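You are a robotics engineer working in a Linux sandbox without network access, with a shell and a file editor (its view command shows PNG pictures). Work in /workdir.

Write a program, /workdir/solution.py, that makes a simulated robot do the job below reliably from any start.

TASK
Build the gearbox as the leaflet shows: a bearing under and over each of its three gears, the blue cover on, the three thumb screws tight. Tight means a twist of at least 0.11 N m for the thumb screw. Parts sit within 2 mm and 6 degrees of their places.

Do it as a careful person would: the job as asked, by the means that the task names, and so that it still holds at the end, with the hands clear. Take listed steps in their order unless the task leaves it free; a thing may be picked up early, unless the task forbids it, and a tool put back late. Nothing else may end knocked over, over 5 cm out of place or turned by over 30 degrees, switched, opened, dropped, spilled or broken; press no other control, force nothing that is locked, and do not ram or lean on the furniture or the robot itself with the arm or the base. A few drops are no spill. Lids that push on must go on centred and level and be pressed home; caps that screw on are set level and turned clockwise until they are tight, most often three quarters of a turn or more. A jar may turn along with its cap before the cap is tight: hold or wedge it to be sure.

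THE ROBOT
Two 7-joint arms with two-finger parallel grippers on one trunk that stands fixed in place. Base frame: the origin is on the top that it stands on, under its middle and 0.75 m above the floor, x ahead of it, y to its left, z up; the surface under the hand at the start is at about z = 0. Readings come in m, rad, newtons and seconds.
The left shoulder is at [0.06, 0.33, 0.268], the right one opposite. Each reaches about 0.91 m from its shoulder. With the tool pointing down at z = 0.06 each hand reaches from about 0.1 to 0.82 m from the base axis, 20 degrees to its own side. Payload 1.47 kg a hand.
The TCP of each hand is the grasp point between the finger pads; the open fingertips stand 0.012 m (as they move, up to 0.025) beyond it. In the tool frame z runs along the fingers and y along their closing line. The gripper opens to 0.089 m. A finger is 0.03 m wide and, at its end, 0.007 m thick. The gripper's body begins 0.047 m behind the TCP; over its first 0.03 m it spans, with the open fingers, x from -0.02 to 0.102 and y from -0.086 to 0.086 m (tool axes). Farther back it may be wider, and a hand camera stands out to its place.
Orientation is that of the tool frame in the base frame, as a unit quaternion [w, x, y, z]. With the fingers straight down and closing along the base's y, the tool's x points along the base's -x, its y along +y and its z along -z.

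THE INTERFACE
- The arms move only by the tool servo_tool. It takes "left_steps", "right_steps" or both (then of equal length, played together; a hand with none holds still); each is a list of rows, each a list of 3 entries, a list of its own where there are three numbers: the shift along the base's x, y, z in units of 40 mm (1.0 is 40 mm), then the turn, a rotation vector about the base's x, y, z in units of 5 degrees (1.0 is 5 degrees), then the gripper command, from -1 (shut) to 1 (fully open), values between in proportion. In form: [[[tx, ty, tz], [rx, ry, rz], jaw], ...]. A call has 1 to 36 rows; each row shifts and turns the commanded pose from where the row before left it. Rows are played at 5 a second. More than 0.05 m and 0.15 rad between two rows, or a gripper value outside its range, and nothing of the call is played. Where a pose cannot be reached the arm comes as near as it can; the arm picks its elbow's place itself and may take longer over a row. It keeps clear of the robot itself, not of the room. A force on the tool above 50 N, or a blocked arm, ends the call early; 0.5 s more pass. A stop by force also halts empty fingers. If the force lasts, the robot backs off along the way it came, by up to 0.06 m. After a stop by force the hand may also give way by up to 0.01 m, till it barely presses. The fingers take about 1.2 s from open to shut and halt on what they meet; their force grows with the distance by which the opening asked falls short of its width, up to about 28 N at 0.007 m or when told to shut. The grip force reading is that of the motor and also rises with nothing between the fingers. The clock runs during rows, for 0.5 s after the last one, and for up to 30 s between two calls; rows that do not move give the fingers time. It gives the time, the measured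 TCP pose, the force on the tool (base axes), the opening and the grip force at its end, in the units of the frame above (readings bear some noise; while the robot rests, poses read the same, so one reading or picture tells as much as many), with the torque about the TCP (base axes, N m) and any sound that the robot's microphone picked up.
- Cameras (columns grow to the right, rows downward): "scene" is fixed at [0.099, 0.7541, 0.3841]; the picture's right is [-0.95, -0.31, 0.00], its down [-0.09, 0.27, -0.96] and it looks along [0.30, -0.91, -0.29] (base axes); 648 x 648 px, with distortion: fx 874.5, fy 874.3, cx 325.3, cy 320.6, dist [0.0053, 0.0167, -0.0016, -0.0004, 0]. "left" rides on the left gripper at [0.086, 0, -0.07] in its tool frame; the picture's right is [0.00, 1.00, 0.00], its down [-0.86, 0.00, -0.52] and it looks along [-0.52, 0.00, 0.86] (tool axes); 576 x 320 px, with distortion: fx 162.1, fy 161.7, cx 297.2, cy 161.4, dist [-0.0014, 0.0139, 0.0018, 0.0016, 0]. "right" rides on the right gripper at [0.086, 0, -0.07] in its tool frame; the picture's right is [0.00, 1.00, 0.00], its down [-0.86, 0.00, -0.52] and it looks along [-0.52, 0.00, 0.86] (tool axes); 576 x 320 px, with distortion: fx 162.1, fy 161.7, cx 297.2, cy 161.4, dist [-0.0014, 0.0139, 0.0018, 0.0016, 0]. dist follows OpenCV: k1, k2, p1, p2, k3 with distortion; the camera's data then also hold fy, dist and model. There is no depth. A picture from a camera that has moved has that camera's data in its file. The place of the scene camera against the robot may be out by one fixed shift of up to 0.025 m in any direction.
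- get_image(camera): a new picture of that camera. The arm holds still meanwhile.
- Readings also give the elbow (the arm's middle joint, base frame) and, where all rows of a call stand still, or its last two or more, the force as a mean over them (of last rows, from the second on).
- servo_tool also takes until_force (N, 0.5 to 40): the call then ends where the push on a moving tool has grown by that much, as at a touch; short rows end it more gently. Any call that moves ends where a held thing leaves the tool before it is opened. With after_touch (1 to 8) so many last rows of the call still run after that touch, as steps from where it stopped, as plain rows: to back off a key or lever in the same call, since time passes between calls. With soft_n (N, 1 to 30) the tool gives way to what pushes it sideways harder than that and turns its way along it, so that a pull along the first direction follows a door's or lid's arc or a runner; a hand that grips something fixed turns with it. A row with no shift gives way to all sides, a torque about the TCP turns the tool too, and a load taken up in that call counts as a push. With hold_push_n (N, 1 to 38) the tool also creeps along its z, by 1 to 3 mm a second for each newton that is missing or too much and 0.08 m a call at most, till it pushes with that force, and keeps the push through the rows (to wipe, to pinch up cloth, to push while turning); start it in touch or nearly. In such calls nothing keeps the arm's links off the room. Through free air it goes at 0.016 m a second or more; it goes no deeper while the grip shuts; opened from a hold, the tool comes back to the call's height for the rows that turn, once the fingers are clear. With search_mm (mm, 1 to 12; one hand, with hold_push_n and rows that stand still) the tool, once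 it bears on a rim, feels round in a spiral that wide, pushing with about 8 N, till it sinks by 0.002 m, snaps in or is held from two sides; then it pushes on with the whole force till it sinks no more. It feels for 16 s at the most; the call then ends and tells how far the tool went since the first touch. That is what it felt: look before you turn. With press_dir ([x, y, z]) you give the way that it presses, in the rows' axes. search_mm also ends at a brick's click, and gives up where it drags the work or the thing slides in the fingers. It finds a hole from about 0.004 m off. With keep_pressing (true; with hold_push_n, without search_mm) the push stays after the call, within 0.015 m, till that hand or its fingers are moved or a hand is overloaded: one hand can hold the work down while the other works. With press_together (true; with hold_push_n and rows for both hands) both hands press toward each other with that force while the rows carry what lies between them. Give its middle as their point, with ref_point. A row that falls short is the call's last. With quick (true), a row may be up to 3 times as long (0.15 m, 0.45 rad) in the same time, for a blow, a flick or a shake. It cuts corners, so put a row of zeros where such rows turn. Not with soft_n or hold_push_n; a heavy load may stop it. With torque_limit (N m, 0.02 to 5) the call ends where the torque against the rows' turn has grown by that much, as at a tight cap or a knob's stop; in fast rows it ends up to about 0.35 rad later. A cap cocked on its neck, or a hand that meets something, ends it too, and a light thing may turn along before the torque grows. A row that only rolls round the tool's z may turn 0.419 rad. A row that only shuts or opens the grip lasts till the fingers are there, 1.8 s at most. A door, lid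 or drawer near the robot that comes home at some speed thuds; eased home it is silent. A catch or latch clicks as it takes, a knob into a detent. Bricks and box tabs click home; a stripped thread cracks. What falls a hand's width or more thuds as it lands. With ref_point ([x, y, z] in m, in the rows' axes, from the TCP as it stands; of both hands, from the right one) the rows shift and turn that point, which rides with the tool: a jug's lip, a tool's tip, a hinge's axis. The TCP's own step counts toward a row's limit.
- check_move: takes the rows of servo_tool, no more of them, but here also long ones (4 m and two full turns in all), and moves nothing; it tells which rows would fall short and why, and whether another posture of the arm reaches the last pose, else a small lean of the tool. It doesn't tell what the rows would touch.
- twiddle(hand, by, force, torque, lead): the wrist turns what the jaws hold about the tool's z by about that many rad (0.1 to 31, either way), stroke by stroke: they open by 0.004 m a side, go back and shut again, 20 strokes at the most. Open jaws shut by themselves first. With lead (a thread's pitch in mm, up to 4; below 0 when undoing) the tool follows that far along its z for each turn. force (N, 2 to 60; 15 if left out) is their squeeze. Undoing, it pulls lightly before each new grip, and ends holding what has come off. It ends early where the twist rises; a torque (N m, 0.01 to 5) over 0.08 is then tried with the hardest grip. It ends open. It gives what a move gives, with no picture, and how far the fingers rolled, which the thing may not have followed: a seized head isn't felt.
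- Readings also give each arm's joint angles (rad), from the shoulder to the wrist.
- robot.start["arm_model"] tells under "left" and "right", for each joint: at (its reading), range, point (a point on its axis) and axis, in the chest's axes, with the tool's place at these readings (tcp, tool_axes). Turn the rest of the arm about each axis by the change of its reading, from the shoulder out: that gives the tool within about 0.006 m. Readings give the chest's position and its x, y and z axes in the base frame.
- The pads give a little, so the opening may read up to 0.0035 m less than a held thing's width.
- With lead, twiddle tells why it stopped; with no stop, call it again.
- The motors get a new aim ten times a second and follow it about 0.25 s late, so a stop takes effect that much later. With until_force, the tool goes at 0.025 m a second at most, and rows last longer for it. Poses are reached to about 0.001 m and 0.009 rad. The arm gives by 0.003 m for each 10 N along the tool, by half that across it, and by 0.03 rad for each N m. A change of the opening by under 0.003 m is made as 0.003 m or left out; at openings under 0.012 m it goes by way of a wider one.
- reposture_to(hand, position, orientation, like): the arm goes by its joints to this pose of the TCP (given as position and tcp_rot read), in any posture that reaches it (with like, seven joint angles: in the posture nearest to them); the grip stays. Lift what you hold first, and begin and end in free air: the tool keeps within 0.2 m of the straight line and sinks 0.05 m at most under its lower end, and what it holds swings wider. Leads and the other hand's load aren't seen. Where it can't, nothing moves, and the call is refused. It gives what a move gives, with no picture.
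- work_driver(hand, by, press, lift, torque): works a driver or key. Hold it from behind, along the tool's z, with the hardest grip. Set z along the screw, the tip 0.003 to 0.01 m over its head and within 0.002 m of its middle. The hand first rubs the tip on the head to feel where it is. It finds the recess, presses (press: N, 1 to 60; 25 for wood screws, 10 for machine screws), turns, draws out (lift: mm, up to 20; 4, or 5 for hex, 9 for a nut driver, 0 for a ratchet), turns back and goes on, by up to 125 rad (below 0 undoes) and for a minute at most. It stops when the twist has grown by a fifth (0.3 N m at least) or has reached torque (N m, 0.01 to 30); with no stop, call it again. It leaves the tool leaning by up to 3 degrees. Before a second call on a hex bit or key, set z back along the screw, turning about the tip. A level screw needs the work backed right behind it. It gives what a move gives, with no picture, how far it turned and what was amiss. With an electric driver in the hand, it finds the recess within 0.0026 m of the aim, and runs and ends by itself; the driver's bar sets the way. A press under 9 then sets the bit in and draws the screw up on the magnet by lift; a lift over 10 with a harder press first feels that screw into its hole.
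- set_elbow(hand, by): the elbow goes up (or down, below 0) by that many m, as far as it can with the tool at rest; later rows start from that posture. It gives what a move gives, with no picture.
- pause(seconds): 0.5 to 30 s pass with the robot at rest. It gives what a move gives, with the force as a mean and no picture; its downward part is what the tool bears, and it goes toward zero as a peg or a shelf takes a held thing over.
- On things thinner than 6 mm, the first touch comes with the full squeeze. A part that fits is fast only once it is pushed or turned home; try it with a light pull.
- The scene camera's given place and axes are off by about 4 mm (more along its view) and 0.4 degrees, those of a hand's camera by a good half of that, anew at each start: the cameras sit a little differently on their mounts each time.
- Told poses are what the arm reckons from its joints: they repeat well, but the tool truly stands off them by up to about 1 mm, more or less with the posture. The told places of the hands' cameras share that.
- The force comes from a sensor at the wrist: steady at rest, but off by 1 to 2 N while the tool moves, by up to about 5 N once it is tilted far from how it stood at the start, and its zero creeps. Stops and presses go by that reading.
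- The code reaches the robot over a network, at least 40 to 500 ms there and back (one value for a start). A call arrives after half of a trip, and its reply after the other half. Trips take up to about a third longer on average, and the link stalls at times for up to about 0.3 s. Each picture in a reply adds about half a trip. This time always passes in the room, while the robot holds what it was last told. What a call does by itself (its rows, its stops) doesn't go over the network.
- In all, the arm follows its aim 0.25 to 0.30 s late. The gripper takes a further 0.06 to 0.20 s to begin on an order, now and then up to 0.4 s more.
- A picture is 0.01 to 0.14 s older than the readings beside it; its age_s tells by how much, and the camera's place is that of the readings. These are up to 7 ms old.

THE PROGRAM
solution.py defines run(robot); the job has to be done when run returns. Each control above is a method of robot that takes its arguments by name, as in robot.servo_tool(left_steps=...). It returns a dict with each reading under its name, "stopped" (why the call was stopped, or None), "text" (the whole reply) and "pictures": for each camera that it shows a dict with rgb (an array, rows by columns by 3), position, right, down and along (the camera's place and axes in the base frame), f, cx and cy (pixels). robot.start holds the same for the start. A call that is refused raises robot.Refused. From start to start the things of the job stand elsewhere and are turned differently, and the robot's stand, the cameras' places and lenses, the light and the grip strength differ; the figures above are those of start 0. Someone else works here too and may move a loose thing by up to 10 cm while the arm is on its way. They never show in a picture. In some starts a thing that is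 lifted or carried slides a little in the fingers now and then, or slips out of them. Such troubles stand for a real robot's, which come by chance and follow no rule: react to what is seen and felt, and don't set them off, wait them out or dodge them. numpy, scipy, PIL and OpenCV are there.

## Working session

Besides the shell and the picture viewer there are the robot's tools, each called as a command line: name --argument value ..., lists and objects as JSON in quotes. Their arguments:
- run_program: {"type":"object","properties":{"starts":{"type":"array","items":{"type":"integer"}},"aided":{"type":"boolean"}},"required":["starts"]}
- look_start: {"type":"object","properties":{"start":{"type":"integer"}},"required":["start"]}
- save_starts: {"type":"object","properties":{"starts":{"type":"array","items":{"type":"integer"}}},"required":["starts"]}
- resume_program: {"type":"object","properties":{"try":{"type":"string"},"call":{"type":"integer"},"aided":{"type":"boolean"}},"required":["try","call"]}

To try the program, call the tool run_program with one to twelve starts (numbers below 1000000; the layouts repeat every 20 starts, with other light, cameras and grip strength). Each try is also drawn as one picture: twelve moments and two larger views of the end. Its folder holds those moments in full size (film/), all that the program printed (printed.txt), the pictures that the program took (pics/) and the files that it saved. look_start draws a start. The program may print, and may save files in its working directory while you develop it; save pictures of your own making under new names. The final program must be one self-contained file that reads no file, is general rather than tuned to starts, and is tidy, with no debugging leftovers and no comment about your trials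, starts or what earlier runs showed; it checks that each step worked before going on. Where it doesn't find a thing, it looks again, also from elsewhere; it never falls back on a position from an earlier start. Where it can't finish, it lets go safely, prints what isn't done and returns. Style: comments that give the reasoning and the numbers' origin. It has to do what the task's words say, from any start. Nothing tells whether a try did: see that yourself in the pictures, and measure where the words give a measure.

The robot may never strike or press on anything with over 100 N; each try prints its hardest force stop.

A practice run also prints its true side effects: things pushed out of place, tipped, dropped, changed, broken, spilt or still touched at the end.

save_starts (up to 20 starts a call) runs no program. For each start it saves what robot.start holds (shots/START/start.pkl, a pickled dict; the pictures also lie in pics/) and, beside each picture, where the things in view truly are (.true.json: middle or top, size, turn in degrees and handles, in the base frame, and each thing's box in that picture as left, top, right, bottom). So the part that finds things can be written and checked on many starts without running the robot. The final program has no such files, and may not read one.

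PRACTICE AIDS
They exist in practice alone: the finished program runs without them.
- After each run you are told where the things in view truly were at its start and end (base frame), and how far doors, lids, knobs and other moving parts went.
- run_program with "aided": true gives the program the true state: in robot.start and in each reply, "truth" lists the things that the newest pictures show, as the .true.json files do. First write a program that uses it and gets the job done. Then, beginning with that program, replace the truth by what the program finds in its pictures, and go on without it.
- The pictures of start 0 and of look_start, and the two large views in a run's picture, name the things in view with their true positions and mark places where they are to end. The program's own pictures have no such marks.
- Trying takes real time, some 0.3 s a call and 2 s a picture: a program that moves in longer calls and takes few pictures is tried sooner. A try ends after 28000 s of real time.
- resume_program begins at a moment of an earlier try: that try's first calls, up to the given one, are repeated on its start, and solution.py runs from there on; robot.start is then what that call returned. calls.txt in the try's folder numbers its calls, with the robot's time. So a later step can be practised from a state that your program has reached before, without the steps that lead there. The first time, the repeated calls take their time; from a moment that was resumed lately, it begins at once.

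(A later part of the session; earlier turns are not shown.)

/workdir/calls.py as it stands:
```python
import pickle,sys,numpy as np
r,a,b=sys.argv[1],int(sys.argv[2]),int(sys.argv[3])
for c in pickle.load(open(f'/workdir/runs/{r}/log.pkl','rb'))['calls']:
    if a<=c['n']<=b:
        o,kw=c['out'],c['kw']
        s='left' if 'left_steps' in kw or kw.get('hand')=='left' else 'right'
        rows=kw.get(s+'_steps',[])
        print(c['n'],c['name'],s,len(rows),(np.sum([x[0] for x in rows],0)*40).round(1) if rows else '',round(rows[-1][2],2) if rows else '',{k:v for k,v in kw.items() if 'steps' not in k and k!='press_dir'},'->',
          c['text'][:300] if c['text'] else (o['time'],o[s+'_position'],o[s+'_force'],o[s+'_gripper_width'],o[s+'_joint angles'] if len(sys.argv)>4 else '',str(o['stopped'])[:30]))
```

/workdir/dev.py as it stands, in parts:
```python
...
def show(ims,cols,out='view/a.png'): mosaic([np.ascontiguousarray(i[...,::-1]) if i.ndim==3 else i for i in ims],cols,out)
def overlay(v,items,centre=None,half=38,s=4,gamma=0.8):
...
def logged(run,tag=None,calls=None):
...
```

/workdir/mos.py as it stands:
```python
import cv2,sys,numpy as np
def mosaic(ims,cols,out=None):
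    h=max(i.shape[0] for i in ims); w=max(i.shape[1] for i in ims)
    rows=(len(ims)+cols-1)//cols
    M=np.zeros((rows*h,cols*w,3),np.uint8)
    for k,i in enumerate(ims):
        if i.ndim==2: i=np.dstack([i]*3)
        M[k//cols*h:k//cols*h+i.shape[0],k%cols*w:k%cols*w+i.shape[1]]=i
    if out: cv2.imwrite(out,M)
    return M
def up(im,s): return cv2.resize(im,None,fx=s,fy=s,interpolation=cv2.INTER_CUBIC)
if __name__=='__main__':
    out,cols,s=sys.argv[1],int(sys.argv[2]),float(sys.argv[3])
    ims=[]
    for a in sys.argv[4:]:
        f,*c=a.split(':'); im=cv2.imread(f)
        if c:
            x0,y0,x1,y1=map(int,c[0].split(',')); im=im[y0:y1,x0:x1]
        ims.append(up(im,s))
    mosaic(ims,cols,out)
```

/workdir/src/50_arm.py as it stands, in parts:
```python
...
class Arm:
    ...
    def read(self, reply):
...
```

run_program --starts '[104,106,108,109,115,117]' --aided true

```text
start 104: the program ran to its end; ended at 2049 s after 1407 calls; force stops 0; side effects: none; picture: runs/022_start104/film.png
truly, at the start (base frame, m): large bearing middle [0.265, 0.055, 0.028], turned -90.0 degrees; large bearing middle [0.265, 0.115, 0.028], turned -90.0 degrees; small bearing middle [0.265, -0.2, 0.028], turned -90.0 degrees; small bearing middle [0.265, -0.25, 0.028], turned -90.0 degrees; small bearing middle [0.325, -0.2, 0.028], turned -90.0 degrees; small bearing middle [0.325, -0.25, 0.028], turned -90.0 degrees; differential gear middle [0.331, 0.078, 0.033], turned 50.0 degrees; idler shaft middle [0.422, -0.097, 0.028], turned 132.0 degrees; idler gear middle [0.35, 0.157, 0.021], turned 119.0 degrees; top shaft middle [0.472, 0.203, 0.022], turned -18.0 degrees; gearbox cover middle [0.414, -0.325, 0.032], turned -64.0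 degrees; thumb screw middle [0.187, -0.06, 0.008], turned -135.0 degrees; thumb screw middle [0.164, 0.062, 0.008], turned 76.0 degrees; thumb screw middle [0.197, -0.116, 0.014], turned -169.0 degrees; lower gearbox half middle [0.35, -0.069, 0.023], turned -90.0 degrees; gearbox parts board middle [0.35, -0.075, 0.015], turned -90.0 degrees
truly, at the end (base frame, m): differential gear middle [0.35, -0.047, 0.036], turned 34.0 degrees; top shaft middle [0.349, -0.11, 0.042], turned -42.0 degrees; gearbox cover middle [0.349, -0.068, 0.045], turned -91.0 degrees; thumb screw middle [0.316, -0.105, 0.044], turned 162.0 degrees; thumb screw middle [0.382, -0.105, 0.044], turned 52.0 degrees; thumb screw middle [0.35, -0.009, 0.044], turned 58.0 degrees; gear grease tub middle [0.61, -0.62, 0.015], turned -85.0 degrees
Trying again: the idler shaft slipped out of the fingers
Trying again: the differential gear slipped out of the fingers
Trying again: the top shaft slipped out of the fingers
Trying again: the top shaft slipped out of the fingers
The gearbox is built, and its three screws are tight.
calls 1407 sim 2048.6 wall 1999 cpu 201 {'servo_tool': 1443, 'get_image': 149, 'check_move': 107, 'reposture_to': 39}

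start 106: the program ran to its end; ended at 2446 s after 1567 calls; force stops 0; side effects: none; picture: runs/022_start106/film.png
truly, at the start (base frame, m): large bearing middle [0.265, 0.055, 0.028], turned -90.0 degrees; large bearing middle [0.265, 0.115, 0.028], turned -90.0 degrees; small bearing middle [0.265, -0.2, 0.028], turned -90.0 degrees; small bearing middle [0.265, -0.25, 0.028], turned -90.0 degrees; small bearing middle [0.325, -0.2, 0.028], turned -90.0 degrees; small bearing middle [0.325, -0.25, 0.028], turned -90.0 degrees; differential gear middle [0.275, 0.2, 0.02], turned -171.0 degrees; idler shaft middle [0.476, 0.131, 0.028], turned -42.0 degrees; idler gear middle [0.215, 0.102, 0.021], turned 66.0 degrees; top shaft middle [0.193, 0.015, 0.022], turned 95.0 degrees; gearbox cover middle [0.422, -0.239, 0.032], turned -90.0 degrees; thumb screw middle [0.315, 0.068, 0.024], turned -151.0 degrees; thumb screw middle [0.182, -0.17, 0.008], turned 145.0 degrees; thumb screw middle [0.221, -0.109, 0.024], turned 13.0 degrees; gearbox leaflet middle [0.621, -0.026, 0.133], turned -92.0 degrees; lower gearbox half middle [0.35, -0.069, 0.023], turned -90.0 degrees
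truly, at the end (base frame, m): differential gear middle [0.35, -0.046, 0.036], turned 152.0 degrees; top shaft middle [0.351, -0.11, 0.042], turned 66.0 degrees; gearbox cover middle [0.35, -0.068, 0.045], turned -90.0 degrees; thumb screw middle [0.35, -0.009, 0.044], turned -17.0 degrees; thumb screw middle [0.317, -0.105, 0.044], turned 170.0 degrees; thumb screw middle [0.383, -0.105, 0.044], turned 71.0 degrees; gear grease tub middle [0.61, -0.62, 0.015], turned -85.0 degrees
Trying again: the small bearing slipped out of the fingers
Trying again: the small bearing slipped out of the fingers
Trying again: the large bearing slipped out of the fingers
Trying again: the differential gear slipped out of the fingers
Trying again: the differential gear slipped out of the fingers
Trying again: the thumb screw slipped out of the fingers
Trying again: the thumb screw slipped out of the fingers
Trying again: the thumb screw slipped out of the fingers
The gearbox is built, and its three screws are tight.
calls 1567 sim 2446.2 wall 2070 cpu 217 {'servo_tool': 1372, 'get_image': 196, 'check_move': 169, 'reposture_to': 64}

start 108: the program ran to its end; ended at 1650 s after 1216 calls; force stops 0; side effects: none; picture: runs/022_start108/film.png
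truly, at the start (base frame, m): large bearing middle [0.265, 0.205, 0.028], turned -90.0 degrees; large bearing middle [0.265, 0.265, 0.028], turned -90.0 degrees; small bearing middle [0.265, -0.05, 0.028], turned -90.0 degrees; small bearing middle [0.265, -0.1, 0.028], turned -90.0 degrees; small bearing middle [0.325, -0.05, 0.028], turned -90.0 degrees; small bearing middle [0.325, -0.1, 0.028], turned -90.0 degrees; differential gear middle [0.195, -0.023, 0.02], turned 120.0 degrees; idler shaft middle [0.39, 0.262, 0.028], turned 132.0 degrees; idler gear middle [0.255, 0.35, 0.005], turned 83.0 degrees; top shaft middle [0.418, 0.014, 0.038], turned -116.0 degrees; gearbox cover middle [0.414, -0.127, 0.032], turned 65.0 degrees; thumb screw middle [0.452, 0.003, 0.024], turned 109.0 degrees; thumb screw middle [0.332, 0.33, 0.024], turned 65.0 degrees; thumb screw middle [0.288, 0.141, 0.024], turned -113.0 degrees; gearbox leaflet middle [0.611, 0.03, 0.133], turned -90.0 degrees; lower gearbox half middle [0.35, 0.081, 0.023], turned -90.0 degrees
truly, at the end (base frame, m): large bearing middle [0.35, 0.103, 0.023], turned -105.0 degrees; large bearing middle [0.265, 0.265, 0.028], turned -90.0 degrees; small bearing middle [0.351, 0.064, 0.023], turned -90.0 degrees; small bearing middle [0.265, -0.1, 0.028], turned -90.0 degrees; small bearing middle [0.35, 0.04, 0.023], turned -90.0 degrees; small bearing middle [0.325, -0.1, 0.028], turned -90.0 degrees; differential gear middle [0.195, -0.023, 0.02], turned 120.0 degrees; idler shaft middle [0.435, 0.114, 0.021], turned 179.0 degrees; idler gear middle [0.255, 0.35, 0.005], turned 83.0 degrees; top shaft middle [0.418, 0.014, 0.038], turned -116.0 degrees; gearbox cover middle [0.414, -0.127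, 0.032], turned 65.0 degrees; thumb screw middle [0.453, 0.003, 0.024], turned 109.0 degrees; thumb screw middle [0.332, 0.33, 0.024], turned 65.0 degrees; thumb screw middle [0.288, 0.141, 0.024], turned -113.0 degrees; gear grease tub middle [0.61, -0.47, 0.015], turned -85.0 degrees; copper grease tub middle [0.595, -0.535, 0.015], turned -100.0 degrees
Trying again: the idler shaft slipped out of the fingers
Trying again: the idler shaft slipped out of the fingers
Trying again: the idler shaft slipped out of the fingers
Trying again: the idler shaft slipped out of the fingers
Trying again: the idler shaft slipped out of the fingers
Trying again: the idler shaft slipped out of the fingers
Trying again: the idler shaft slipped out of the fingers
Giving up: the idler shaft could not be put in
Not in place: the idler shaft, the differential gear, the top shaft, the idler gear, the idler's upper bearing, the top shaft's upper bearing, the differential's upper bearing, the cover, thumb screw 1, thumb screw 2, thumb screw 3
Not tight: thumb screw 1, thumb screw 2, thumb screw 3
calls 1216 sim 1650.0 wall 1503 cpu 241 {'servo_tool': 963, 'get_image': 136, 'check_move': 91, 'reposture_to': 22}

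start 109: the program ran to its end; ended at 1232 s after 947 calls; force stops 6, the hardest at 59 N; side effects: none; picture: runs/022_start109/film.png
truly, at the start (base frame, m): large bearing middle [0.265, 0.105, 0.028], turned -90.0 degrees; large bearing middle [0.265, 0.165, 0.028], turned -90.0 degrees; small bearing middle [0.265, -0.15, 0.028], turned -90.0 degrees; small bearing middle [0.265, -0.2, 0.028], turned -90.0 degrees; small bearing middle [0.325, -0.15, 0.028], turned -90.0 degrees; small bearing middle [0.325, -0.2, 0.028], turned -90.0 degrees; differential gear middle [0.371, 0.261, 0.017], turned 55.0 degrees; idler shaft middle [0.415, 0.141, 0.028], turned -20.0 degrees; idler gear middle [0.416, 0.019, 0.021], turned 177.0 degrees; top shaft middle [0.188, -0.002, 0.022], turned -4.0 degrees; gearbox cover middle [0.422, -0.189, 0.032], turned -90.0 degrees; thumb screw middle [0.437, 0.075, 0.024], turned 1.0 degrees; thumb screw middle [0.211, 0.175, 0.024], turned 93.0 degrees; thumb screw middle [0.361, -0.134, 0.024], turned -28.0 degrees; gearbox leaflet middle [0.618, -0.022, 0.133], turned -91.0 degrees; lower gearbox half middle [0.35, -0.019, 0.023], turned -90.0 degrees
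truly, at the end (base frame, m): large bearing middle [0.265, 0.165, 0.028], turned -90.0 degrees; small bearing middle [0.433, -0.065, 0.036], turned 13.0 degrees; small bearing middle [0.351, -0.06, 0.023], turned -13.0 degrees; small bearing middle [0.351, -0.035, 0.04], turned -72.0 degrees; differential gear middle [0.351, 0.004, 0.036], turned 88.0 degrees; idler gear middle [0.351, -0.035, 0.031], turned 147.0 degrees; top shaft middle [0.433, -0.065, 0.038], turned 11.0 degrees; gearbox cover middle [0.422, -0.189, 0.032], turned -90.0 degrees; thumb screw middle [0.438, 0.074, 0.024], turned -30.0 degrees; thumb screw middle [0.212, 0.175, 0.024], turned 61.0 degrees; thumb screw middle [0.361, -0.135, 0.024], turned -59.0 degrees; gear grease tub middle [0.61, -0.57, 0.015], turned -85.0 degrees; copper grease tub middle [0.595, -0.635, 0.015], turned -100.0 degrees
Trying again: the small bearing slipped out of the fingers
Trying again: the small bearing slipped out of the fingers
Trying again: the differential gear slipped out of the fingers
Trying again: the differential gear slipped out of the fingers
Trying again: the idler gear slipped out of the fingers
Trying again: the small bearing slipped out of the fingers
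Trying again: the top shaft's upper bearing does not go in
Trying again: the hand did not get to a free place
Trying again: the hand did not get to a free place
Trying again: the hand did not get to a free place
Trying again: the hand did not get to a free place
Trying again: the hand did not get to a free place
Trying again: the hand did not get to a free place
Trying again: the hand did not get to a free place
Trying again: the hand did not get to a free place
Trying again: the hand did not get to a free place
Trying again: the hand did not get to a free place
Trying again: the hand did not get to a free place
Trying again: the hand did not get to a free place
Trying again: the hand did not get to a free place
Trying again: the hand did not get to a free place
Trying again: the hand did not get to a free place
Trying again: the hand did not get to a free place
Trying again: the hand did not get to a free place
Trying again: the hand did not get to a free place
Trying again: the hand did not get to a free place
Trying again: the hand did not get to a free place
Trying again: the hand did not get to a free place
Trying again: the hand did not get to a free place
Giving up: the top shaft's upper bearing could not be put in
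Not in place: the top shaft's upper bearing, the differential's upper bearing, the cover, thumb screw 1, thumb screw 2, thumb screw 3
Not tight: thumb screw 1, thumb screw 2, thumb screw 3
calls 947 sim 1232.0 wall 1381 cpu 122 {'servo_tool': 981, 'get_image': 104, 'check_move': 108, 'reposture_to': 13}

start 115: the program ran to its end; ended at 1862 s after 1272 calls; force stops 0; side effects: none; picture: runs/022_start115/film.png
truly, at the start (base frame, m): large bearing middle [0.215, 0.105, 0.028], turned -90.0 degrees; large bearing middle [0.215, 0.165, 0.028], turned -90.0 degrees; small bearing middle [0.215, -0.15, 0.028], turned -90.0 degrees; small bearing middle [0.215, -0.2, 0.028], turned -90.0 degrees; small bearing middle [0.275, -0.15, 0.028], turned -90.0 degrees; small bearing middle [0.275, -0.2, 0.028], turned -90.0 degrees; differential gear middle [0.336, 0.266, 0.017], turned -33.0 degrees; idler shaft middle [0.183, 0.091, 0.028], turned 30.0 degrees; idler gear middle [0.142, -0.017, 0.005], turned -104.0 degrees; top shaft middle [0.173, -0.068, 0.038], turned -177.0 degrees; gearbox cover middle [0.372, -0.189, 0.032], turned -90.0 degrees; thumb screw middle [0.397, 0.209, 0.024], turned 120.0 degrees; thumb screw middle [0.146, 0.094, 0.008], turned -13.0 degrees; thumb screw middle [0.13, -0.114, 0.008], turned -132.0 degrees; gearbox leaflet middle [0.57, -0.043, 0.133], turned -87.0 degrees; lower gearbox half middle [0.3, -0.019, 0.023], turned -90.0 degrees
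truly, at the end (base frame, m): differential gear middle [0.3, 0.003, 0.036], turned -78.0 degrees; top shaft middle [0.299, -0.06, 0.042], turned -162.0 degrees; gearbox cover middle [0.3, -0.019, 0.045], turned -90.0 degrees; thumb screw middle [0.333, -0.055, 0.044], turned 73.0 degrees; thumb screw middle [0.267, -0.055, 0.044], turned -147.0 degrees; thumb screw middle [0.3, 0.041, 0.044], turned 97.0 degrees; gear grease tub middle [0.56, -0.57, 0.015], turned -85.0 degrees; copper grease tub middle [0.545, -0.635, 0.015], turned -100.0 degrees; thin shock oil bottle middle [0.645, -0.515, 0.051], turned -115.0 degrees; medium shock oil bottle middle [0.636, -0.567, 0.051], turned -90.0 degrees
Trying again: the small bearing slipped out of the fingers
Trying again: the small bearing slipped out of the fingers
Trying again: the large bearing slipped out of the fingers
Trying again: the thumb screw slipped out of the fingers
Trying again: the thumb screw slipped out of the fingers
The gearbox is built, and its three screws are tight.
calls 1272 sim 1861.5 wall 1674 cpu 125 {'servo_tool': 1172, 'get_image': 142, 'check_move': 123, 'reposture_to': 48}

start 117: the program ran to its end; ended at 1150 s after 913 calls; force stops 0; side effects: none; picture: runs/022_start117/film.png
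truly, at the start (base frame, m): large bearing middle [0.215, 0.105, 0.028], turned -90.0 degrees; large bearing middle [0.215, 0.165, 0.028], turned -90.0 degrees; small bearing middle [0.215, -0.15, 0.028], turned -90.0 degrees; small bearing middle [0.215, -0.2, 0.028], turned -90.0 degrees; small bearing middle [0.275, -0.15, 0.028], turned -90.0 degrees; small bearing middle [0.275, -0.2, 0.028], turned -90.0 degrees; differential gear middle [0.166, -0.006, 0.033], turned 127.0 degrees; idler shaft middle [0.144, 0.143, 0.012], turned 132.0 degrees; idler gear middle [0.396, 0.138, 0.021], turned 159.0 degrees; top shaft middle [0.235, 0.054, 0.038], turned 88.0 degrees; gearbox cover middle [0.372, -0.189, 0.032], turned -90.0 degrees; thumb screw middle [0.261, 0.225, 0.024], turned -30.0 degrees; thumb screw middle [0.246, 0.271, 0.008], turned 173.0 degrees; thumb screw middle [0.153, 0.081, 0.024], turned 126.0 degrees; gearbox leaflet middle [0.558, -0.05, 0.133], turned -89.0 degrees; lower gearbox half middle [0.3, -0.019, 0.023], turned -90.0 degrees
truly, at the end (base frame, m): differential gear middle [0.3, 0.004, 0.036], turned 127.0 degrees; top shaft middle [0.3, -0.059, 0.042], turned 74.0 degrees; gearbox cover middle [0.3, -0.018, 0.045], turned -90.0 degrees; thumb screw middle [0.267, -0.054, 0.044], turned 35.0 degrees; thumb screw middle [0.333, -0.054, 0.044], turned 40.0 degrees; thumb screw middle [0.3, 0.042, 0.044], turned -159.0 degrees; gear grease tub middle [0.56, -0.57, 0.015], turned -85.0 degrees; copper grease tub middle [0.545, -0.635, 0.015], turned -100.0 degrees; thin shock oil bottle middle [0.645, -0.515, 0.051], turned -115.0 degrees; medium shock oil bottle middle [0.636, -0.567, 0.051], turned -90.0 degrees
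Trying again: the small bearing slipped out of the fingers
The gearbox is built, and its three screws are tight.
calls 913 sim 1150.0 wall 1117 cpu 82 {'servo_tool': 790, 'get_image': 72, 'check_move': 53, 'reposture_to': 44}
```

```bash
cd /workdir && grep -n "checkpoint 3" runs/022_start108/trace.txt | head -2; awk '/checkpoint 3/{f=1} f' runs/022_start108/trace.txt | cut -c1-220 | head -150
```

```text
53:#315 t408 === checkpoint 3
#315 t408 === checkpoint 3
#333 t432 examined idler shaft [ 40.33 187.01  27.85] [-0. -0.  1.] 0.65 True moved 0.51 [327, 330, 333]
#333 t432 found the idler shaft [ 40.33 187.01  27.85] [-0. -0.  1.] 0.65
#338 t437 plan idler shaft left 0.01 0 pick [0. 0.]/120 place [0. 0.]/90 19.6 9.6 [ 0.   0.  12.8]
#340 t440 take idler shaft [-0.23 -0.06  0.  ] 0.72 0.65 True
#343 t445 gripped 9.2 [-0.07  0.11 -0.14] [1.1, -0.2, 0.3]
#345 t449 INJECT idler shaft [ 41.74 159.57 104.68] 3 15
#346 t451 SETBACK the idler shaft slipped out of the fingers [ 40.33 131.52 106.56]
#352 t457 seated idler shaft [ 0.3  -0.06 -0.08] 0.07
#361 t468 seated idler shaft [ 0.35 -0.04 -0.28] 0.06
#379 t487 stock [ 40.33 131.52 106.56] 1 [364, 379] 
      idler shaft [ 33.01 171.92  20.7 ] [-0.45 -0.89  0.  ] 0.59
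#389 t501 seated large bearing [-0.34  0.14 -0.57] 0.79
#395 t506 seated small bearing [ 0.43  0.01 -0.37] 0.85
#401 t512 seated small bearing [ 0.11  0.32 -0.4 ] 0.85
#410 t525 examined idler shaft [ 31.51 172.88  20.7 ] [-0.41 -0.91  0.  ] 0.64 True moved 1.78 [404, 407, 410]
#410 t525 found the idler shaft [ 31.51 172.88  20.7 ] [-0.41 -0.91  0.  ] 0.64
#410 t525 no plan idler shaft 0 0
#415 t537 plan idler shaft left 13.63 0 pick [0. 0.]/156 place [0. 0.]/150 33.7 23.7 [ 0.    0.   22.39]
#417 t540 take idler shaft [ 0.75 -0.33  0.  ] 0.74 0.64 True
#423 t548 gripped 24.0 [-0.38  0.2  -0.03] [1.1, 0.4, 0.2]
#439 t569 examined idler shaft [ 41.73 178.75  20.7 ] [-0.45 -0.89  0.  ] 0.68 True moved 1.47 [433, 436, 439]
#439 t569 found the idler shaft [ 41.73 178.75  20.7 ] [-0.45 -0.89  0.  ] 0.68
#439 t569 no plan idler shaft 0 0
#444 t582 plan idler shaft left 13.84 0 pick [0. 0.]/153 place [0. 0.]/150 33.7 23.7 [ 0.    0.   22.39]
#446 t584 take idler shaft [ 0.55 -0.73  0.  ] 0.64 0.68 True
#450 t591 gripped 24.0 [ 0.03  0.09 -0.03] [1.2, 0.1, 0.5]
#467 t613 examined idler shaft [ 39.6  220.49  20.7 ] [-0.49 -0.87  0.  ] 0.66 True moved 0.94 [461, 464, 467]
#467 t613 found the idler shaft [ 39.6  220.49  20.7 ] [-0.49 -0.87  0.  ] 0.66
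#467 t613 no plan idler shaft 0 0
#474 t627 plan idler shaft left 13.78 0 pick [0. 0.]/151 place [0. 0.]/150 33.7 23.7 [ 0.    0.   22.39]
#476 t630 take idler shaft [-1.16  0.62  0.  ] 0.57 0.66 True
#482 t638 gripped 24.0 [ 0.26 -0.76  0.27] [0.9, 0.1, 0.1]
#501 t662 examined idler shaft [ 80.27 219.52  20.7 ] [-0.5  -0.87  0.  ] 0.75 True moved 0.81 [495, 498, 501]
#501 t662 found the idler shaft [ 80.27 219.52  20.7 ] [-0.5  -0.87  0.  ] 0.75
#501 t662 no plan idler shaft 0 0
#507 t675 plan idler shaft left 13.83 0 pick [0. 0.]/150 place [0. 0.]/150 33.7 23.7 [ 0.    0.   22.39]
#509 t678 take idler shaft [ 0.59 -0.59  0.  ] 0.66 0.75 True
#512 t683 gripped 24.0 [0.1  0.11 0.17] [1.3, 0.0, 0.4]
#529 t704 examined idler shaft [ 99.56 179.97  20.7 ] [-0.53 -0.85 -0.  ] 0.72 True moved 0.26 [523, 526, 529]
#529 t704 found the idler shaft [ 99.56 179.97  20.7 ] [-0.53 -0.85 -0.  ] 0.72
#529 t704 no plan idler shaft 0 0
#536 t718 plan idler shaft left 14.25 0 pick [0. 0.]/148 place [0. 0.]/120 33.7 23.7 [ 0.    0.   22.39]
#538 t721 take idler shaft [ 0.4 -0.9  0. ] 0.74 0.72 True
#544 t729 gripped 24.0 [0.95 0.03 0.77] [1.6, 0.3, 1.4]
#545 t731 INJECT idler shaft [100.5  180.    48.66] 1 5
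#546 t733 SETBACK the idler shaft slipped out of the fingers [ 99.7  180.01  50.36]
#555 t742 seated idler shaft [ 0.17 -0.22 -0.1 ] 0.06
#564 t751 seated idler shaft [ 0.32 -0.08 -0.21] 0.03
#585 t772 stock [ 99.7  180.01  50.36] 1 [570, 585] 
      idler shaft [ 99.1  180.01  20.7 ] [0.51 0.86 0.  ] 0.65
#591 t780 seated large bearing [-0.38  0.14 -0.51] 0.82
#597 t786 seated small bearing [ 0.39  0.07 -0.46] 0.86
#603 t791 seated small bearing [ 0.16  0.26 -0.33] 0.87
#615 t805 examined idler shaft [ 99.59 179.83  20.7 ] [ 0.48  0.88 -0.  ] 0.76 True moved 0.52 [609, 612, 615]
#615 t805 found the idler shaft [ 99.59 179.83  20.7 ] [ 0.48  0.88 -0.  ] 0.76
#615 t805 no plan idler shaft 0 0
#620 t818 plan idler shaft left 14.25 0 pick [0. 0.]/151 place [0. 0.]/150 33.7 23.7 [ 0.    0.   22.39]
#622 t820 take idler shaft [ 0.57 -0.07  0.  ] 0.79 0.76 True
#628 t829 gripped 24.0 [0.05 0.93 0.47] [1.2, 0.2, -0.1]
#645 t852 examined idler shaft [40.56 99.83 20.7 ] [0.42 0.91 0.  ] 0.67 True moved 0.45 [639, 642, 645]
#645 t852 found the idler shaft [40.56 99.83 20.7 ] [0.42 0.91 0.  ] 0.67
#645 t852 no plan idler shaft 0 0
#650 t866 plan idler shaft left 13.83 0 pick [0. 0.]/155 place [0. 0.]/150 33.7 23.7 [ 0.    0.   22.39]
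#652 t868 take idler shaft [0.16 0.35 0.  ] 0.66 0.67 True
#658 t877 gripped 24.0 [-0.01 -0.69  0.17] [0.6, 0.1, 0.3]
#674 t898 examined idler shaft [80.26 81.01 20.7 ] [0.42 0.91 0.  ] 0.69 True moved 0.71 [668, 671, 674]
#674 t898 found the idler shaft [80.26 81.01 20.7 ] [0.42 0.91 0.  ] 0.69
#674 t898 no plan idler shaft 0 0
#678 t910 plan idler shaft left 13.78 0 pick [0. 0.]/155 place [0. 0.]/150 33.7 23.7 [ 0.    0.   22.39]
#680 t912 take idler shaft [0.09 0.18 0.  ] 0.68 0.69 True
#684 t919 gripped 24.4 [ 0.34 -0.21 -0.73] [0.7, 0.3, 0.3]
#701 t941 examined idler shaft [79.92 40.09 20.7 ] [ 0.59  0.81 -0.  ] 0.69 True moved 0.6 [695, 698, 701]
#701 t941 found the idler shaft [79.92 40.09 20.7 ] [ 0.59  0.81 -0.  ] 0.69
#701 t941 no plan idler shaft 0 0
#705 t953 plan idler shaft left 13.84 0 pick [0. 0.]/144 place [0. 0.]/150 33.7 23.7 [ 0.    0.   22.39]
#707 t955 take idler shaft [ 0.32 -0.49  0.  ] 0.73 0.69 True
#713 t964 gripped 24.4 [-0.7  -0.12  0.08] [0.9, 0.5, 0.5]
#714 t966 INJECT idler shaft [79.22 39.97 52.76] 3 5
#715 t968 SETBACK the idler shaft slipped out of the fingers [79.31 39.67 55.16]
#721 t975 seated idler shaft [ 0.41 -0.08 -0.04] 0.08
#730 t984 seated idler shaft [ 0.32  0.01 -0.15] 0.05
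#748 t1002 stock [79.31 39.67 55.16] 1 [733, 748] 
      idler shaft [79.11 40.35 20.7 ] [-0.61 -0.8   0.  ] 0.6
#754 t1010 seated large bearing [-0.38  0.19 -0.56] 0.82
#760 t1016 seated small bearing [ 0.4   0.05 -0.45] 0.85
#766 t1021 seated small bearing [ 0.07  0.31 -0.33] 0.86
#775 t1033 examined idler shaft [78.89 40.35 20.7 ] [-0.59 -0.81  0.  ] 0.58 True moved 0.21 [769, 772, 775]
#775 t1033 found the idler shaft [78.89 40.35 20.7 ] [-0.59 -0.81  0.  ] 0.58
#775 t1033 no plan idler shaft 0 0
#779 t1044 plan idler shaft left 13.84 0 pick [0. 0.]/144 place [0. 0.]/150 33.7 23.7 [ 0.    0.   22.39]
#781 t1047 take idler shaft [-0.23  0.15  0.  ] 0.79 0.58 True
#787 t1055 gripped 24.0 [0.25 0.05 0.57] [0.8, 0.4, 0.4]
#803 t1078 examined idler shaft [80.3  -0.26 20.7 ] [-0.46 -0.89 -0.  ] 0.65 True moved 0.51 [797, 800, 803]
#803 t1078 found the idler shaft [80.3  -0.26 20.7 ] [-0.46 -0.89 -0.  ] 0.65
#803 t1078 no plan idler shaft 0 0
#809 t1091 plan idler shaft left 14.28 0 pick [0. 0.]/153 place [0. 0.]/150 33.7 23.7 [ 0.    0.   22.39]
#811 t1093 take idler shaft [ 0.41 -0.19  0.  ] 0.69 0.65 True
#818 t1103 gripped 24.4 [-0.51 -0.24  0.07] [0.8, 0.2, 0.4]
#835 t1128 examined idler shaft [ 40.   -99.79  20.7 ] [-0.42 -0.91  0.  ] 0.59 True moved 0.38 [829, 832, 835]
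#835 t1128 found the idler shaft [ 40.   -99.79  20.7 ] [-0.42 -0.91  0.  ] 0.59
#835 t1128 no plan idler shaft 0 0
#841 t1142 plan idler shaft left 16.53 0 pick [0. 0.]/155 place [0. 0.]/150 33.7 23.7 [ 0.    0.   22.39]
#843 t1144 take idler shaft [ 0.5  -0.21  0.  ] 0.68 0.59 True
#847 t1150 gripped 24.8 [ 0.02 -0.03  0.27] [0.8, 0.4, 0.1]
#849 t1155 INJECT idler shaft [ -40.   -220.     72.03] 10 13
#850 t1157 SETBACK the idler shaft slipped out of the fingers [ -40.11 -220.5    58.96]
#856 t1165 seated idler shaft [0.38 0.15 0.03] 0.09
#865 t1174 seated idler shaft [ 0.42  0.17 -0.09] 0.05
#883 t1194 stock [ -40.11 -220.5    58.96] 1 [868, 883] 
      idler shaft [ -40.25 -218.7    20.67] [ 0.41  0.91 -0.  ] 0.52
#892 t1207 examined idler shaft [ -38.52 -219.66   20.67] [0.39 0.92 0.  ] 0.63 True moved 1.98 [886, 889, 892]
#898 t1215 seated large bearing [-0.29  0.16 -0.52] 0.82
#904 t1221 seated small bearing [ 0.49 -0.06 -0.34] 0.84
#910 t1226 seated small bearing [ 0.11  0.3  -0.28] 0.84
#919 t1238 examined idler shaft [ -38.32 -219.86   20.67] [0.41 0.91 0.  ] 0.57 True moved 0.28 [913, 916, 919]
#919 t1238 found the idler shaft [ -38.32 -219.86   20.67] [0.41 0.91 0.  ] 0.57
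#919 t1238 no plan idler shaft 0 0
#926 t1254 plan idler shaft left 13.91 0 pick [0. 0.]/156 place [0. 0.]/150 33.7 23.7 [ 0.    0.   22.39]
#928 t1256 take idler shaft [-0.27  0.06  0.  ] 0.59 0.57 True
#934 t1265 gripped 24.0 [-0.61 -0.13  0.  ] [0.8, -0.3, 0.3]
#936 t1270 INJECT idler shaft [-100.   -220.     59.09] 9 10
#937 t1272 SETBACK the idler shaft slipped out of the fingers [ -99.83 -219.72   59.36]
#943 t1280 seated idler shaft [ 0.19  0.24 -0.13] 0.02
#952 t1291 seated idler shaft [ 0.2   0.13 -0.11] 0.03
#970 t1310 stock [ -99.83 -219.72   59.36] 1 [955, 970] 
      idler shaft [-100.56 -219.81   20.7 ] [-0.48 -0.88  0.  ] 0.53
#979 t1322 examined idler shaft [ -98.06 -221.31   20.7 ] [-0.48 -0.88  0.  ] 0.56 True moved 2.92 [973, 976, 979]
#985 t1331 seated large bearing [-0.26  0.18 -0.45] 0.78
#991 t1336 seated small bearing [ 0.47 -0.13 -0.18] 0.86
#997 t1342 seated small bearing [ 0.13  0.26 -0.19] 0.87
#1006 t1354 examined idler shaft [ -98.19 -221.42   20.7 ] [-0.5  -0.87  0.  ] 0.59 True moved 0.18 [1000, 1003, 1006]
#1006 t1354 found the idler shaft [ -98.19 -221.42   20.7 ] [-0.5  -0.87  0.  ] 0.59
#1006 t1354 no plan idler shaft 0 0
#1011 t1367 plan idler shaft left 15.66 0 pick [0. 0.]/150 place [0. 0.]/180 33.7 23.7 [ 0.    0.   22.39]
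#1013 t1369 take idler shaft [0.33 0.03 0.  ] 0.55 0.59 True
#1018 t1377 gripped 24.0 [-0.01 -0.13  0.37] [0.6, 0.0, 0.5]
#1035 t1402 examined idler shaft [78.91 39.94 20.7 ] [-0.08 -1.   -0.  ] 0.62 True moved 1.86 [1029, 1032, 1035]
#1035 t1402 found the idler shaft [78.91 39.94 20.7 ] [-0.08 -1.   -0.  ] 0.62
#1035 t1402 no plan idler shaft 0 0
#1039 t1414 plan idler shaft left 13.83 0 pick [0. 0.]/175 place [0. 0.]/180 33.7 23.7 [ 0.    0.   22.39]
#1041 t1417 take idler shaft [-1.87  0.14  0.  ] 0.57 0.62 True
#1044 t1422 gripped 24.0 [0.02 0.06 0.37] [1.3, 0.0, 0.6]
#1060 t1444 examined idler shaft [80.23 -0.32 20.7 ] [-0. -1. -0.] 0.68 True moved 0.46 [1054, 1057, 1060]
#1060 t1444 found the idler shaft [80.23 -0.32 20.7 ] [-0. -1. -0.] 0.68
#1060 t1444 no plan idler shaft 0 0
#1064 t1456 plan idler shaft left 14.1 0 pick [0. 0.]/180 place [0. 0.]/180 33.7 23.7 [ 0.    0.   22.39]
#1066 t1459 take idler shaft [-1.3   0.44  0.  ] 0.63 0.68 True
#1072 t1467 gripped 24.0 [0.08 0.33 0.37] [0.7, 0.2, 0.6]
#1073 t1469 INJECT idler shaft [80.3   0.01 53.06] 3 5
```

```bash
cd /workdir && awk '/checkpoint 7/{f=1} f' runs/022_start109/trace.txt | cut -c1-260 | head -90
```

```text
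#736 t952 === checkpoint 7
#745 t964 examined small bearing [ -24.84 -175.1    27.5 ] [0. 0. 1.] 0.81 True moved 0.33 [739, 742, 745]
#745 t964 found the idler's upper bearing [ -24.84 -175.1    27.5 ] [0. 0. 1.] 0.81
#750 t968 plan small bearing left 0.41 0 pick [0. 0.]/75 place [0. 0.]/90 29.0 19 [ 0.    0.   19.96]
#752 t971 take small bearing [-0.26 -0.05  0.  ] 0.76 0.81 True
#758 t979 gripped 18.3 [ 0.08 -0.32  0.6 ] [-0.1, 0.1, 0.2]
#761 t984 load small bearing 18.3 [0.52 0.48] [-0.2  -0.28  2.56] True
#761 t984 housing [0.18 0.04 0.  ] -0.29 0.8 True
#766 t991   feel start [0.22 0.24 9.5 ] [-0.1, 0.2, 0.1] 18.3
#767 t994   feel down [ 0.02  0.13 -0.1 ] [0.1, 0.2, 0.6] 18.3
#775 t1002 seated small bearing [-0.09 -0.2  -0.21] 0.74
#775 t1002 === checkpoint 8
#784 t1014 examined small bearing [ -84.9  -175.28   27.5 ] [0. 0. 1.] 0.83 True moved 0.53 [778, 781, 784]
#784 t1014 found the top shaft's upper bearing [ -84.9  -175.28   27.5 ] [0. 0. 1.] 0.83
#789 t1018 plan small bearing left 0.03 0 pick [0. 0.]/75 place [0. 0.]/90 29.0 19 [ 0.    0.   19.96]
#791 t1021 take small bearing [-0. -0.  0.] 0.77 0.83 True
#798 t1030 gripped 18.3 [ 0.28 -0.94  0.4 ] [-0.5, 0.5, 0.2]
#800 t1035 INJECT small bearing [  0.01 -34.96 126.3 ] 10 14
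#801 t1038 SETBACK the small bearing slipped out of the fingers [  0.62 -34.46 116.86]
#807 t1043 seated small bearing [-0.24 -0.28  0.34] 0.52
#816 t1052 seated small bearing [ 0.54 -0.24 -0.14] 0.43
#834 t1070 stock [  0.62 -34.46 116.86] 1 [819, 834] 
      small bearing [ -0.85 -35.2   50.59] [0.22 0.17 0.96] 0.66
#840 t1085 seated small bearing [-0.05 -0.21 -0.4 ] 0.75
#846 t1090 seated top shaft [0.1  0.32 0.03] 0.5
#852 t1096 seated differential gear [-0.18  0.47  0.04] 0.89
#861 t1107 examined small bearing [ -0.68 -35.26  50.71] [0.24 0.12 0.96] 0.62 True moved 0.21 [855, 858, 861]
#861 t1107 found the top shaft's upper bearing [ -0.68 -35.26  50.71] [0.24 0.12 0.96] 0.62
#868 t1117 plan small bearing left 0.58 0 pick [-7. 14.]/27 place [0. 0.]/90 29.0 19 [ 0.    0.   19.96]
#870 t1119 take small bearing [-0.23 -0.06  0.  ] 0.59 0.62 True
#876 t1128 gripped 18.3 [ 0.63 -0.14  1.09] [0.1, 1.5, 1.2]
#879 t1133 load small bearing 18.3 [0.37 0.43] [-0.15 -0.57  1.27] True
#879 t1133 housing [0.19 0.03 0.  ] -0.3 0.81 True
#884 t1140   feel start [-0.45 -0.42 30.01] [0.1, 0.6, 0.0] 18.3
#885 t1143   feel down [-0.25 -1.02 19.91] [0.0, 0.4, 0.7] 18.3
#886 t1144   feel (5, {}) [ 0.65 -0.92 19.91] [-0.7, 0.5, 5.0] 18.3
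#887 t1145   feel down [ 0.35 -0.92 20.41] [0.2, 0.7, -0.3] 5.6
   #888 servo_tool: the left tool went since the first touch: [0.0004, 0.0022, -0.003]
#888 t1163   feel (8, {'search_mm': 3}) [ 0.64  0.98 16.61] [-1.9, -1.4, 7.3] 5.6
#889 t1164   feel down [ 1.04  0.88 16.71] [-0.6, 0.5, 0.8] 5.6
   #890 servo_tool: the left tool went since the first touch: [-0.0004, -0.0002, -0.0032]
#890 t1181   feel (8, {'search_mm': 4}) [ 1.15 -0.22 13.31] [-2.0, -1.3, 6.2] 5.6
#891 t1182   feel down [ 1.04  0.18 13.41] [-0.7, -0.9, 0.4] 5.6
#892 t1185 SETBACK the top shaft's upper bearing does not go in [  0.65 -32.2  100.46]
#894 t1188 SETBACK the hand did not get to a free place [ 81.07 -44.16  71.56]
#896 t1189 SETBACK the hand did not get to a free place [ 81.47 -43.86  69.96]
#898 t1191 SETBACK the hand did not get to a free place [ 81.57 -43.76  69.76]
   #900 servo_tool: stopped in row 2 (left hand): the force on the tool passed its limit at 58 N (the readings are from after the stop); the commanded pose is now the measured one
#900 t1192 SETBACK the hand did not get to a free place [ 81.07 -42.96  70.16]
#902 t1194 SETBACK the hand did not get to a free place [ 81.47 -43.96  70.36]
#904 t1195 SETBACK the hand did not get to a free place [ 82.47 -44.45  70.16]
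#906 t1197 SETBACK the hand did not get to a free place [ 82.47 -43.25  69.76]
   #908 servo_tool: stopped in row 2 (left hand): the force on the tool passed its limit at 59 N (the readings are from after the stop); the commanded pose is now the measured one
#908 t1198 SETBACK the hand did not get to a free place [ 81.96 -42.15  70.06]
#910 t1199 SETBACK the hand did not get to a free place [ 82.07 -43.95  70.36]
#912 t1201 SETBACK the hand did not get to a free place [ 82.67 -44.15  70.06]
#914 t1202 SETBACK the hand did not get to a free place [ 82.66 -42.55  69.76]
   #916 servo_tool: stopped in row 2 (left hand): the force on the tool passed its limit at 59 N (the readings are from after the stop); the commanded pose is now the measured one
#916 t1204 SETBACK the hand did not get to a free place [ 81.96 -41.55  70.16]
#918 t1205 SETBACK the hand did not get to a free place [ 81.97 -44.15  70.36]
#920 t1206 SETBACK the hand did not get to a free place [ 82.47 -44.15  70.26]
#922 t1208 SETBACK the hand did not get to a free place [ 82.97 -43.95  70.06]
   #924 servo_tool: stopped in row 2 (left hand): the force on the tool passed its limit at 59 N (the readings are from after the stop); the commanded pose is now the measured one
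#924 t1209 SETBACK the hand did not get to a free place [ 82.07 -43.25  70.06]
#926 t1211 SETBACK the hand did not get to a free place [ 82.47 -43.85  70.16]
#928 t1212 SETBACK the hand did not get to a free place [ 82.37 -43.85  70.06]
#930 t1214 SETBACK the hand did not get to a free place [ 82.86 -42.45  69.86]
   #932 servo_tool: stopped in row 2 (left hand): the force on the tool passed its limit at 59 N (the readings are from after the stop); the commanded pose is now the measured one
#932 t1215 SETBACK the hand did not get to a free place [ 82.46 -41.35  69.76]
#934 t1216 SETBACK the hand did not get to a free place [ 82.76 -42.65  70.16]
#936 t1218 SETBACK the hand did not get to a free place [ 82.67 -43.65  69.96]
   #939 servo_tool: stopped in row 2 (left hand): the force on the tool passed its limit at 53 N (the readings are from after the stop); the commanded pose is now the measured one
```

```bash
cd /workdir && cat /tmp/tr.py; python3 /tmp/tr.py 022_start109 834 861 870 879 | cut -c1-200; grep -n "idler shaft" runs/022_start104/trace.txt | cut -c1-200 | head -30
```

```text
import sys,pickle,numpy as np
np.set_printoptions(suppress=True,precision=1,linewidth=200)
exec(open('/workdir/dev.py').read())
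run=sys.argv[1]; s=int(run.split('start')[1]); B=board_of(s)
L=pickle.load(open(f'runs/{run}/log.pkl','rb'))['truth']
for c in map(int,sys.argv[2:]):
    k=min(L,key=lambda n:abs(n-c)); T=L[k]
    T=T if isinstance(T,list) else T['things']
    print('call',k)
    for t in T:
        if 'centre' in t:
            p=np.array(t['centre'])*1e3-B
            if np.linalg.norm(p[:2])<110 and not t['name'].startswith(('parts','peg','sleeve')): print('   ',t['name'],p.round(1),{k:v for k,v in t.items() if k not in('name','centre','box','size')})
call 834
    large bearing [ 0. 28. 23.] {'yaw': -106.0, 'tilt': 0, 'foot_top_z': [0.019, 0.026]}
    small bearing [  0. -10.  23.] {'yaw': -89.0, 'tilt': 0, 'foot_top_z': [0.019, 0.026]}
    small bearing [ -1. -35.  50.] {'yaw': -80.0, 'tilt': 20, 'foot_top_z': [0.042, 0.058]}
    small bearing [  0. -35.  22.] {'yaw': -19.0, 'tilt': 0, 'foot_top_z': [0.019, 0.026]}
    small bearing [  0. -11.  40.] {'yaw': -76.0, 'tilt': 0, 'foot_top_z': [0.036, 0.043]}
    differential gear [ 0. 29. 36.] {'yaw': 87.0, 'tilt': 0, 'foot_top_z': [0.02, 0.053]}
    idler shaft [  0. -10.  31.] {'yaw': -35.0, 'tilt': 1, 'foot_top_z': [0.019, 0.043]}
    idler gear [  0. -10.  31.] {'yaw': 144.0, 'tilt': 0, 'foot_top_z': [0.026, 0.036]}
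    top shaft [  0. -34.  42.] {'yaw': 11.0, 'tilt': 0, 'foot_top_z': [0.019, 0.064]}
    lower gearbox half [ 0.  6. 23.] {'yaw': -90.0, 'tilt': 0, 'foot_top_z': [0.016, 0.029]}
    gearbox parts board [ 0.  0. 15.] {'yaw': -90.0, 'tilt': 0, 'foot_top_z': [0.0, 0.03]}
call 861
    large bearing [ 0. 28. 23.] {'yaw': -106.0, 'tilt': 0, 'foot_top_z': [0.019, 0.026]}
    small bearing [  0. -10.  23.] {'yaw': -89.0, 'tilt': 0, 'foot_top_z': [0.019, 0.026]}
    small bearing [ -1. -35.  50.] {'yaw': -80.0, 'tilt': 20, 'foot_top_z': [0.042, 0.058]}
    small bearing [  0. -35.  22.] {'yaw': -19.0, 'tilt': 0, 'foot_top_z': [0.019, 0.026]}
    small bearing [  0. -11.  40.] {'yaw': -76.0, 'tilt': 0, 'foot_top_z': [0.036, 0.043]}
    differential gear [ 0. 29. 36.] {'yaw': 87.0, 'tilt': 0, 'foot_top_z': [0.02, 0.053]}
    idler shaft [  0. -10.  31.] {'yaw': -35.0, 'tilt': 1, 'foot_top_z': [0.019, 0.043]}
    idler gear [  0. -10.  31.] {'yaw': 144.0, 'tilt': 0, 'foot_top_z': [0.026, 0.036]}
    top shaft [  0. -34.  42.] {'yaw': 11.0, 'tilt': 0, 'foot_top_z': [0.019, 0.064]}
    lower gearbox half [ 0.  6. 23.] {'yaw': -90.0, 'tilt': 0, 'foot_top_z': [0.016, 0.029]}
    gearbox parts board [ 0.  0. 15.] {'yaw': -90.0, 'tilt': 0, 'foot_top_z': [0.0, 0.03]}
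call 870
    large bearing [ 0. 28. 23.] {'yaw': -106.0, 'tilt': 0, 'foot_top_z': [0.019, 0.026]}
    small bearing [  0. -10.  23.] {'yaw': -89.0, 'tilt': 0, 'foot_top_z': [0.019, 0.026]}
    small bearing [ -1. -35.  50.] {'yaw': -80.0, 'tilt': 20, 'foot_top_z': [0.042, 0.058]}
    small bearing [  0. -35.  22.] {'yaw': -19.0, 'tilt': 0, 'foot_top_z': [0.019, 0.026]}
    small bearing [  0. -11.  40.] {'yaw': -76.0, 'tilt': 0, 'foot_top_z': [0.036, 0.043]}
    differential gear [ 0. 29. 36.] {'yaw': 87.0, 'tilt': 0, 'foot_top_z': [0.02, 0.053]}
    idler shaft [  0. -10.  31.] {'yaw': -35.0, 'tilt': 1, 'foot_top_z': [0.019, 0.043]}
    idler gear [  0. -10.  31.] {'yaw': 144.0, 'tilt': 0, 'foot_top_z': [0.026, 0.036]}
    top shaft [  0. -34.  42.] {'yaw': 11.0, 'tilt': 0, 'foot_top_z': [0.019, 0.064]}
    lower gearbox half [ 0.  6. 23.] {'yaw': -90.0, 'tilt': 0, 'foot_top_z': [0.016, 0.029]}
    gearbox parts board [ 0.  0. 15.] {'yaw': -90.0, 'tilt': 0, 'foot_top_z': [0.0, 0.03]}
call 879
    large bearing [ 0. 28. 23.] {'yaw': -106.0, 'tilt': 0, 'foot_top_z': [0.019, 0.026]}
    small bearing [  0. -10.  23.] {'yaw': -89.0, 'tilt': 0, 'foot_top_z': [0.019, 0.026]}
    small bearing [  0. -35.  80.] {'yaw': -14.0, 'tilt': 36, 'foot_top_z': [0.07, 0.091]}
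    small bearing [  0. -35.  23.] {'yaw': -19.0, 'tilt': 0, 'foot_top_z': [0.019, 0.026]}
    small bearing [  0. -11.  40.] {'yaw': -76.0, 'tilt': 0, 'foot_top_z': [0.036, 0.043]}
    differential gear [ 0. 29. 36.] {'yaw': 87.0, 'tilt': 0, 'foot_top_z': [0.02, 0.053]}
    idler shaft [  0. -10.  31.] {'yaw': -35.0, 'tilt': 1, 'foot_top_z': [0.019, 0.043]}
    idler gear [  0. -10.  31.] {'yaw': 144.0, 'tilt': 0, 'foot_top_z': [0.026, 0.036]}
    top shaft [  0. -35.  42.] {'yaw': 11.0, 'tilt': 0, 'foot_top_z': [0.02, 0.064]}
    lower gearbox half [ 0.  6. 23.] {'yaw': -90.0, 'tilt': 0, 'foot_top_z': [0.016, 0.029]}
    gearbox parts board [ 0.  0. 15.] {'yaw': -90.0, 'tilt': 0, 'foot_top_z': [0.0, 0.03]}
10:      idler shaft [ 71.93 -21.83  27.85] [-0.  0. -1.] 0.71 
55:#304 t438 examined idler shaft [ 71.92 -21.96  27.85] [-0. -0. -1.] 0.63 True moved 0.14 [298, 301, 304]
56:#304 t438 found the idler shaft [ 71.92 -21.96  27.85] [-0. -0. -1.] 0.63
57:#308 t442 plan idler shaft left 0.04 0 pick [0. 0.]/90 place [0. 0.]/90 19.6 9.6 [ 0.   0.  12.8]
58:#310 t444 take idler shaft [ 0.2  -0.76  0.  ] 0.43 0.63 True
60:#315 t455 INJECT idler shaft [  0.39 -10.96 103.8 ] 7 11
61:#316 t457 SETBACK the idler shaft slipped out of the fingers [  0.44 -10.7   90.96]
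62:#322 t462 seated idler shaft [ 0.27  0.   -0.75] 0.56
63:#328 t468 seated idler shaft [ 0.07 -0.19 -0.59] 0.69
78:#408 t572 seated idler shaft [ 0.12 -0.18 -0.49] 0.71
107:#640 t874 seated idler shaft [ 0.2   0.02 -0.24] 0.56
195:#1031 t1469 seated idler shaft [ 0.19 -0.11 -0.33] 0.54
```

```bash
cd /workdir && cat > /tmp/v.py <<'EOF'
exec(open("/workdir/dev.py").read())
vs=logged('022_start109',calls=[858,861,870,879])
show([overlay(v,[],np.array([0,-35,45.]),50,4) for v in vs],2)
EOF
python3 /tmp/v.py; python3 calls.py 022_start109 876 893 | cut -c1-230
```

```text
876 servo_tool left 3 [0. 0. 0.] -1.0 {} -> (1127.6, [0.3557, -0.0576, 0.0748], [0.1, 1.5, 1.2], 0.0183, '', 'None')
877 servo_tool left 5 [ 0. -0. 12.] -1.0 {} -> (1129.3, [0.3557, -0.0576, 0.0867], [0.3, 1.5, 0.6], 0.0183, '', 'None')
878 servo_tool left 15 [-5.7 -2.5 19.7] -1.0 {} -> (1133.0, [0.3499, -0.0601, 0.1061], [-0.1, 0.5, 0.2], 0.0183, '', 'None')
880 servo_tool left 5 [ -0.   0. -12.] -1.0 {'until_force': 3.0} -> (1135.1, [0.3501, -0.0602, 0.0934], [0.1, 0.4, 0.2], 0.0183, '', 'None')
881 servo_tool left 2 [-0.   0.3  0.7] -1.0 {} -> (1136.2, [0.3498, -0.0603, 0.0946], [0.0, 0.6, 0.1], 0.0183, '', 'None')
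882 servo_tool left 2 [ 0.3  0.4 -0.5] -1.0 {} -> (1137.3, [0.3499, -0.0604, 0.0946], [0.0, 0.6, 0.2], 0.0183, '', 'None')
883 servo_tool left 2 [ 0.2  0.5 -0.5] -1.0 {} -> (1138.4, [0.3508, -0.0589, 0.0934], [-0.2, 0.6, 0.2], 0.0183, '', 'None')
884 servo_tool left 2 [-0.7 -1.   0.7] -1.0 {} -> (1139.5, [0.3496, -0.0603, 0.0946], [0.1, 0.6, 0.0], 0.0183, '', 'None')
885 servo_tool left 32 [ -0.   0. -31.] -1.0 {'until_force': 3.0} -> (1142.9, [0.3498, -0.0609, 0.0845], [0.0, 0.4, 0.7], 0.0183, '', 'stopped in row 14 (left hand):')
886 servo_tool left 2 [0. 0. 0.] -1.0 {'hold_push_n': 5} -> (1144.0, [0.3507, -0.0608, 0.0845], [-0.7, 0.5, 5.0], 0.0183, '', 'None')
887 servo_tool left 21 [ -0.    0.  -20.9] -1.0 {'until_force': 3.0} -> (1145.4, [0.3504, -0.0608, 0.085], [0.2, 0.7, -0.3], 0.0056, '', 'stopped in row 4 (left hand): ')
888 servo_tool left 2 [0. 0. 0.] -1.0 {'hold_push_n': 8, 'search_mm': 3} -> (1162.7, [0.3507, -0.0589, 0.0812], [-1.9, -1.4, 7.3], 0.0056, '', 'None')
889 servo_tool left 18 [ -0.    0.  -17.6] -1.0 {'until_force': 3.0} -> (1164.0, [0.3511, -0.059, 0.0813], [-0.6, 0.5, 0.8], 0.0056, '', 'stopped in row 3 (left hand): ')
890 servo_tool left 2 [0. 0. 0.] -1.0 {'hold_push_n': 8, 'search_mm': 4} -> (1181.2, [0.3512, -0.0601, 0.0779], [-2.0, -1.3, 6.2], 0.0056, '', 'None')
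891 servo_tool left 15 [ -0.    0.  -14.3] -1.0 {'until_force': 3.0} -> (1182.4, [0.3511, -0.0597, 0.078], [-0.7, -0.9, 0.4], 0.0056, '', 'stopped in row 2 (left hand): ')
892 servo_tool left 8 [-1.  -0.2 23.6] -1.0 {} -> (1184.7, [0.3507, -0.0573, 0.1009], [-0.2, 0.5, -0.4], 0.0056, '', 'None')
893 check_move left 13 [ 79.3  -7.8 -56.3] -1.0 {} -> every row is in reach
```

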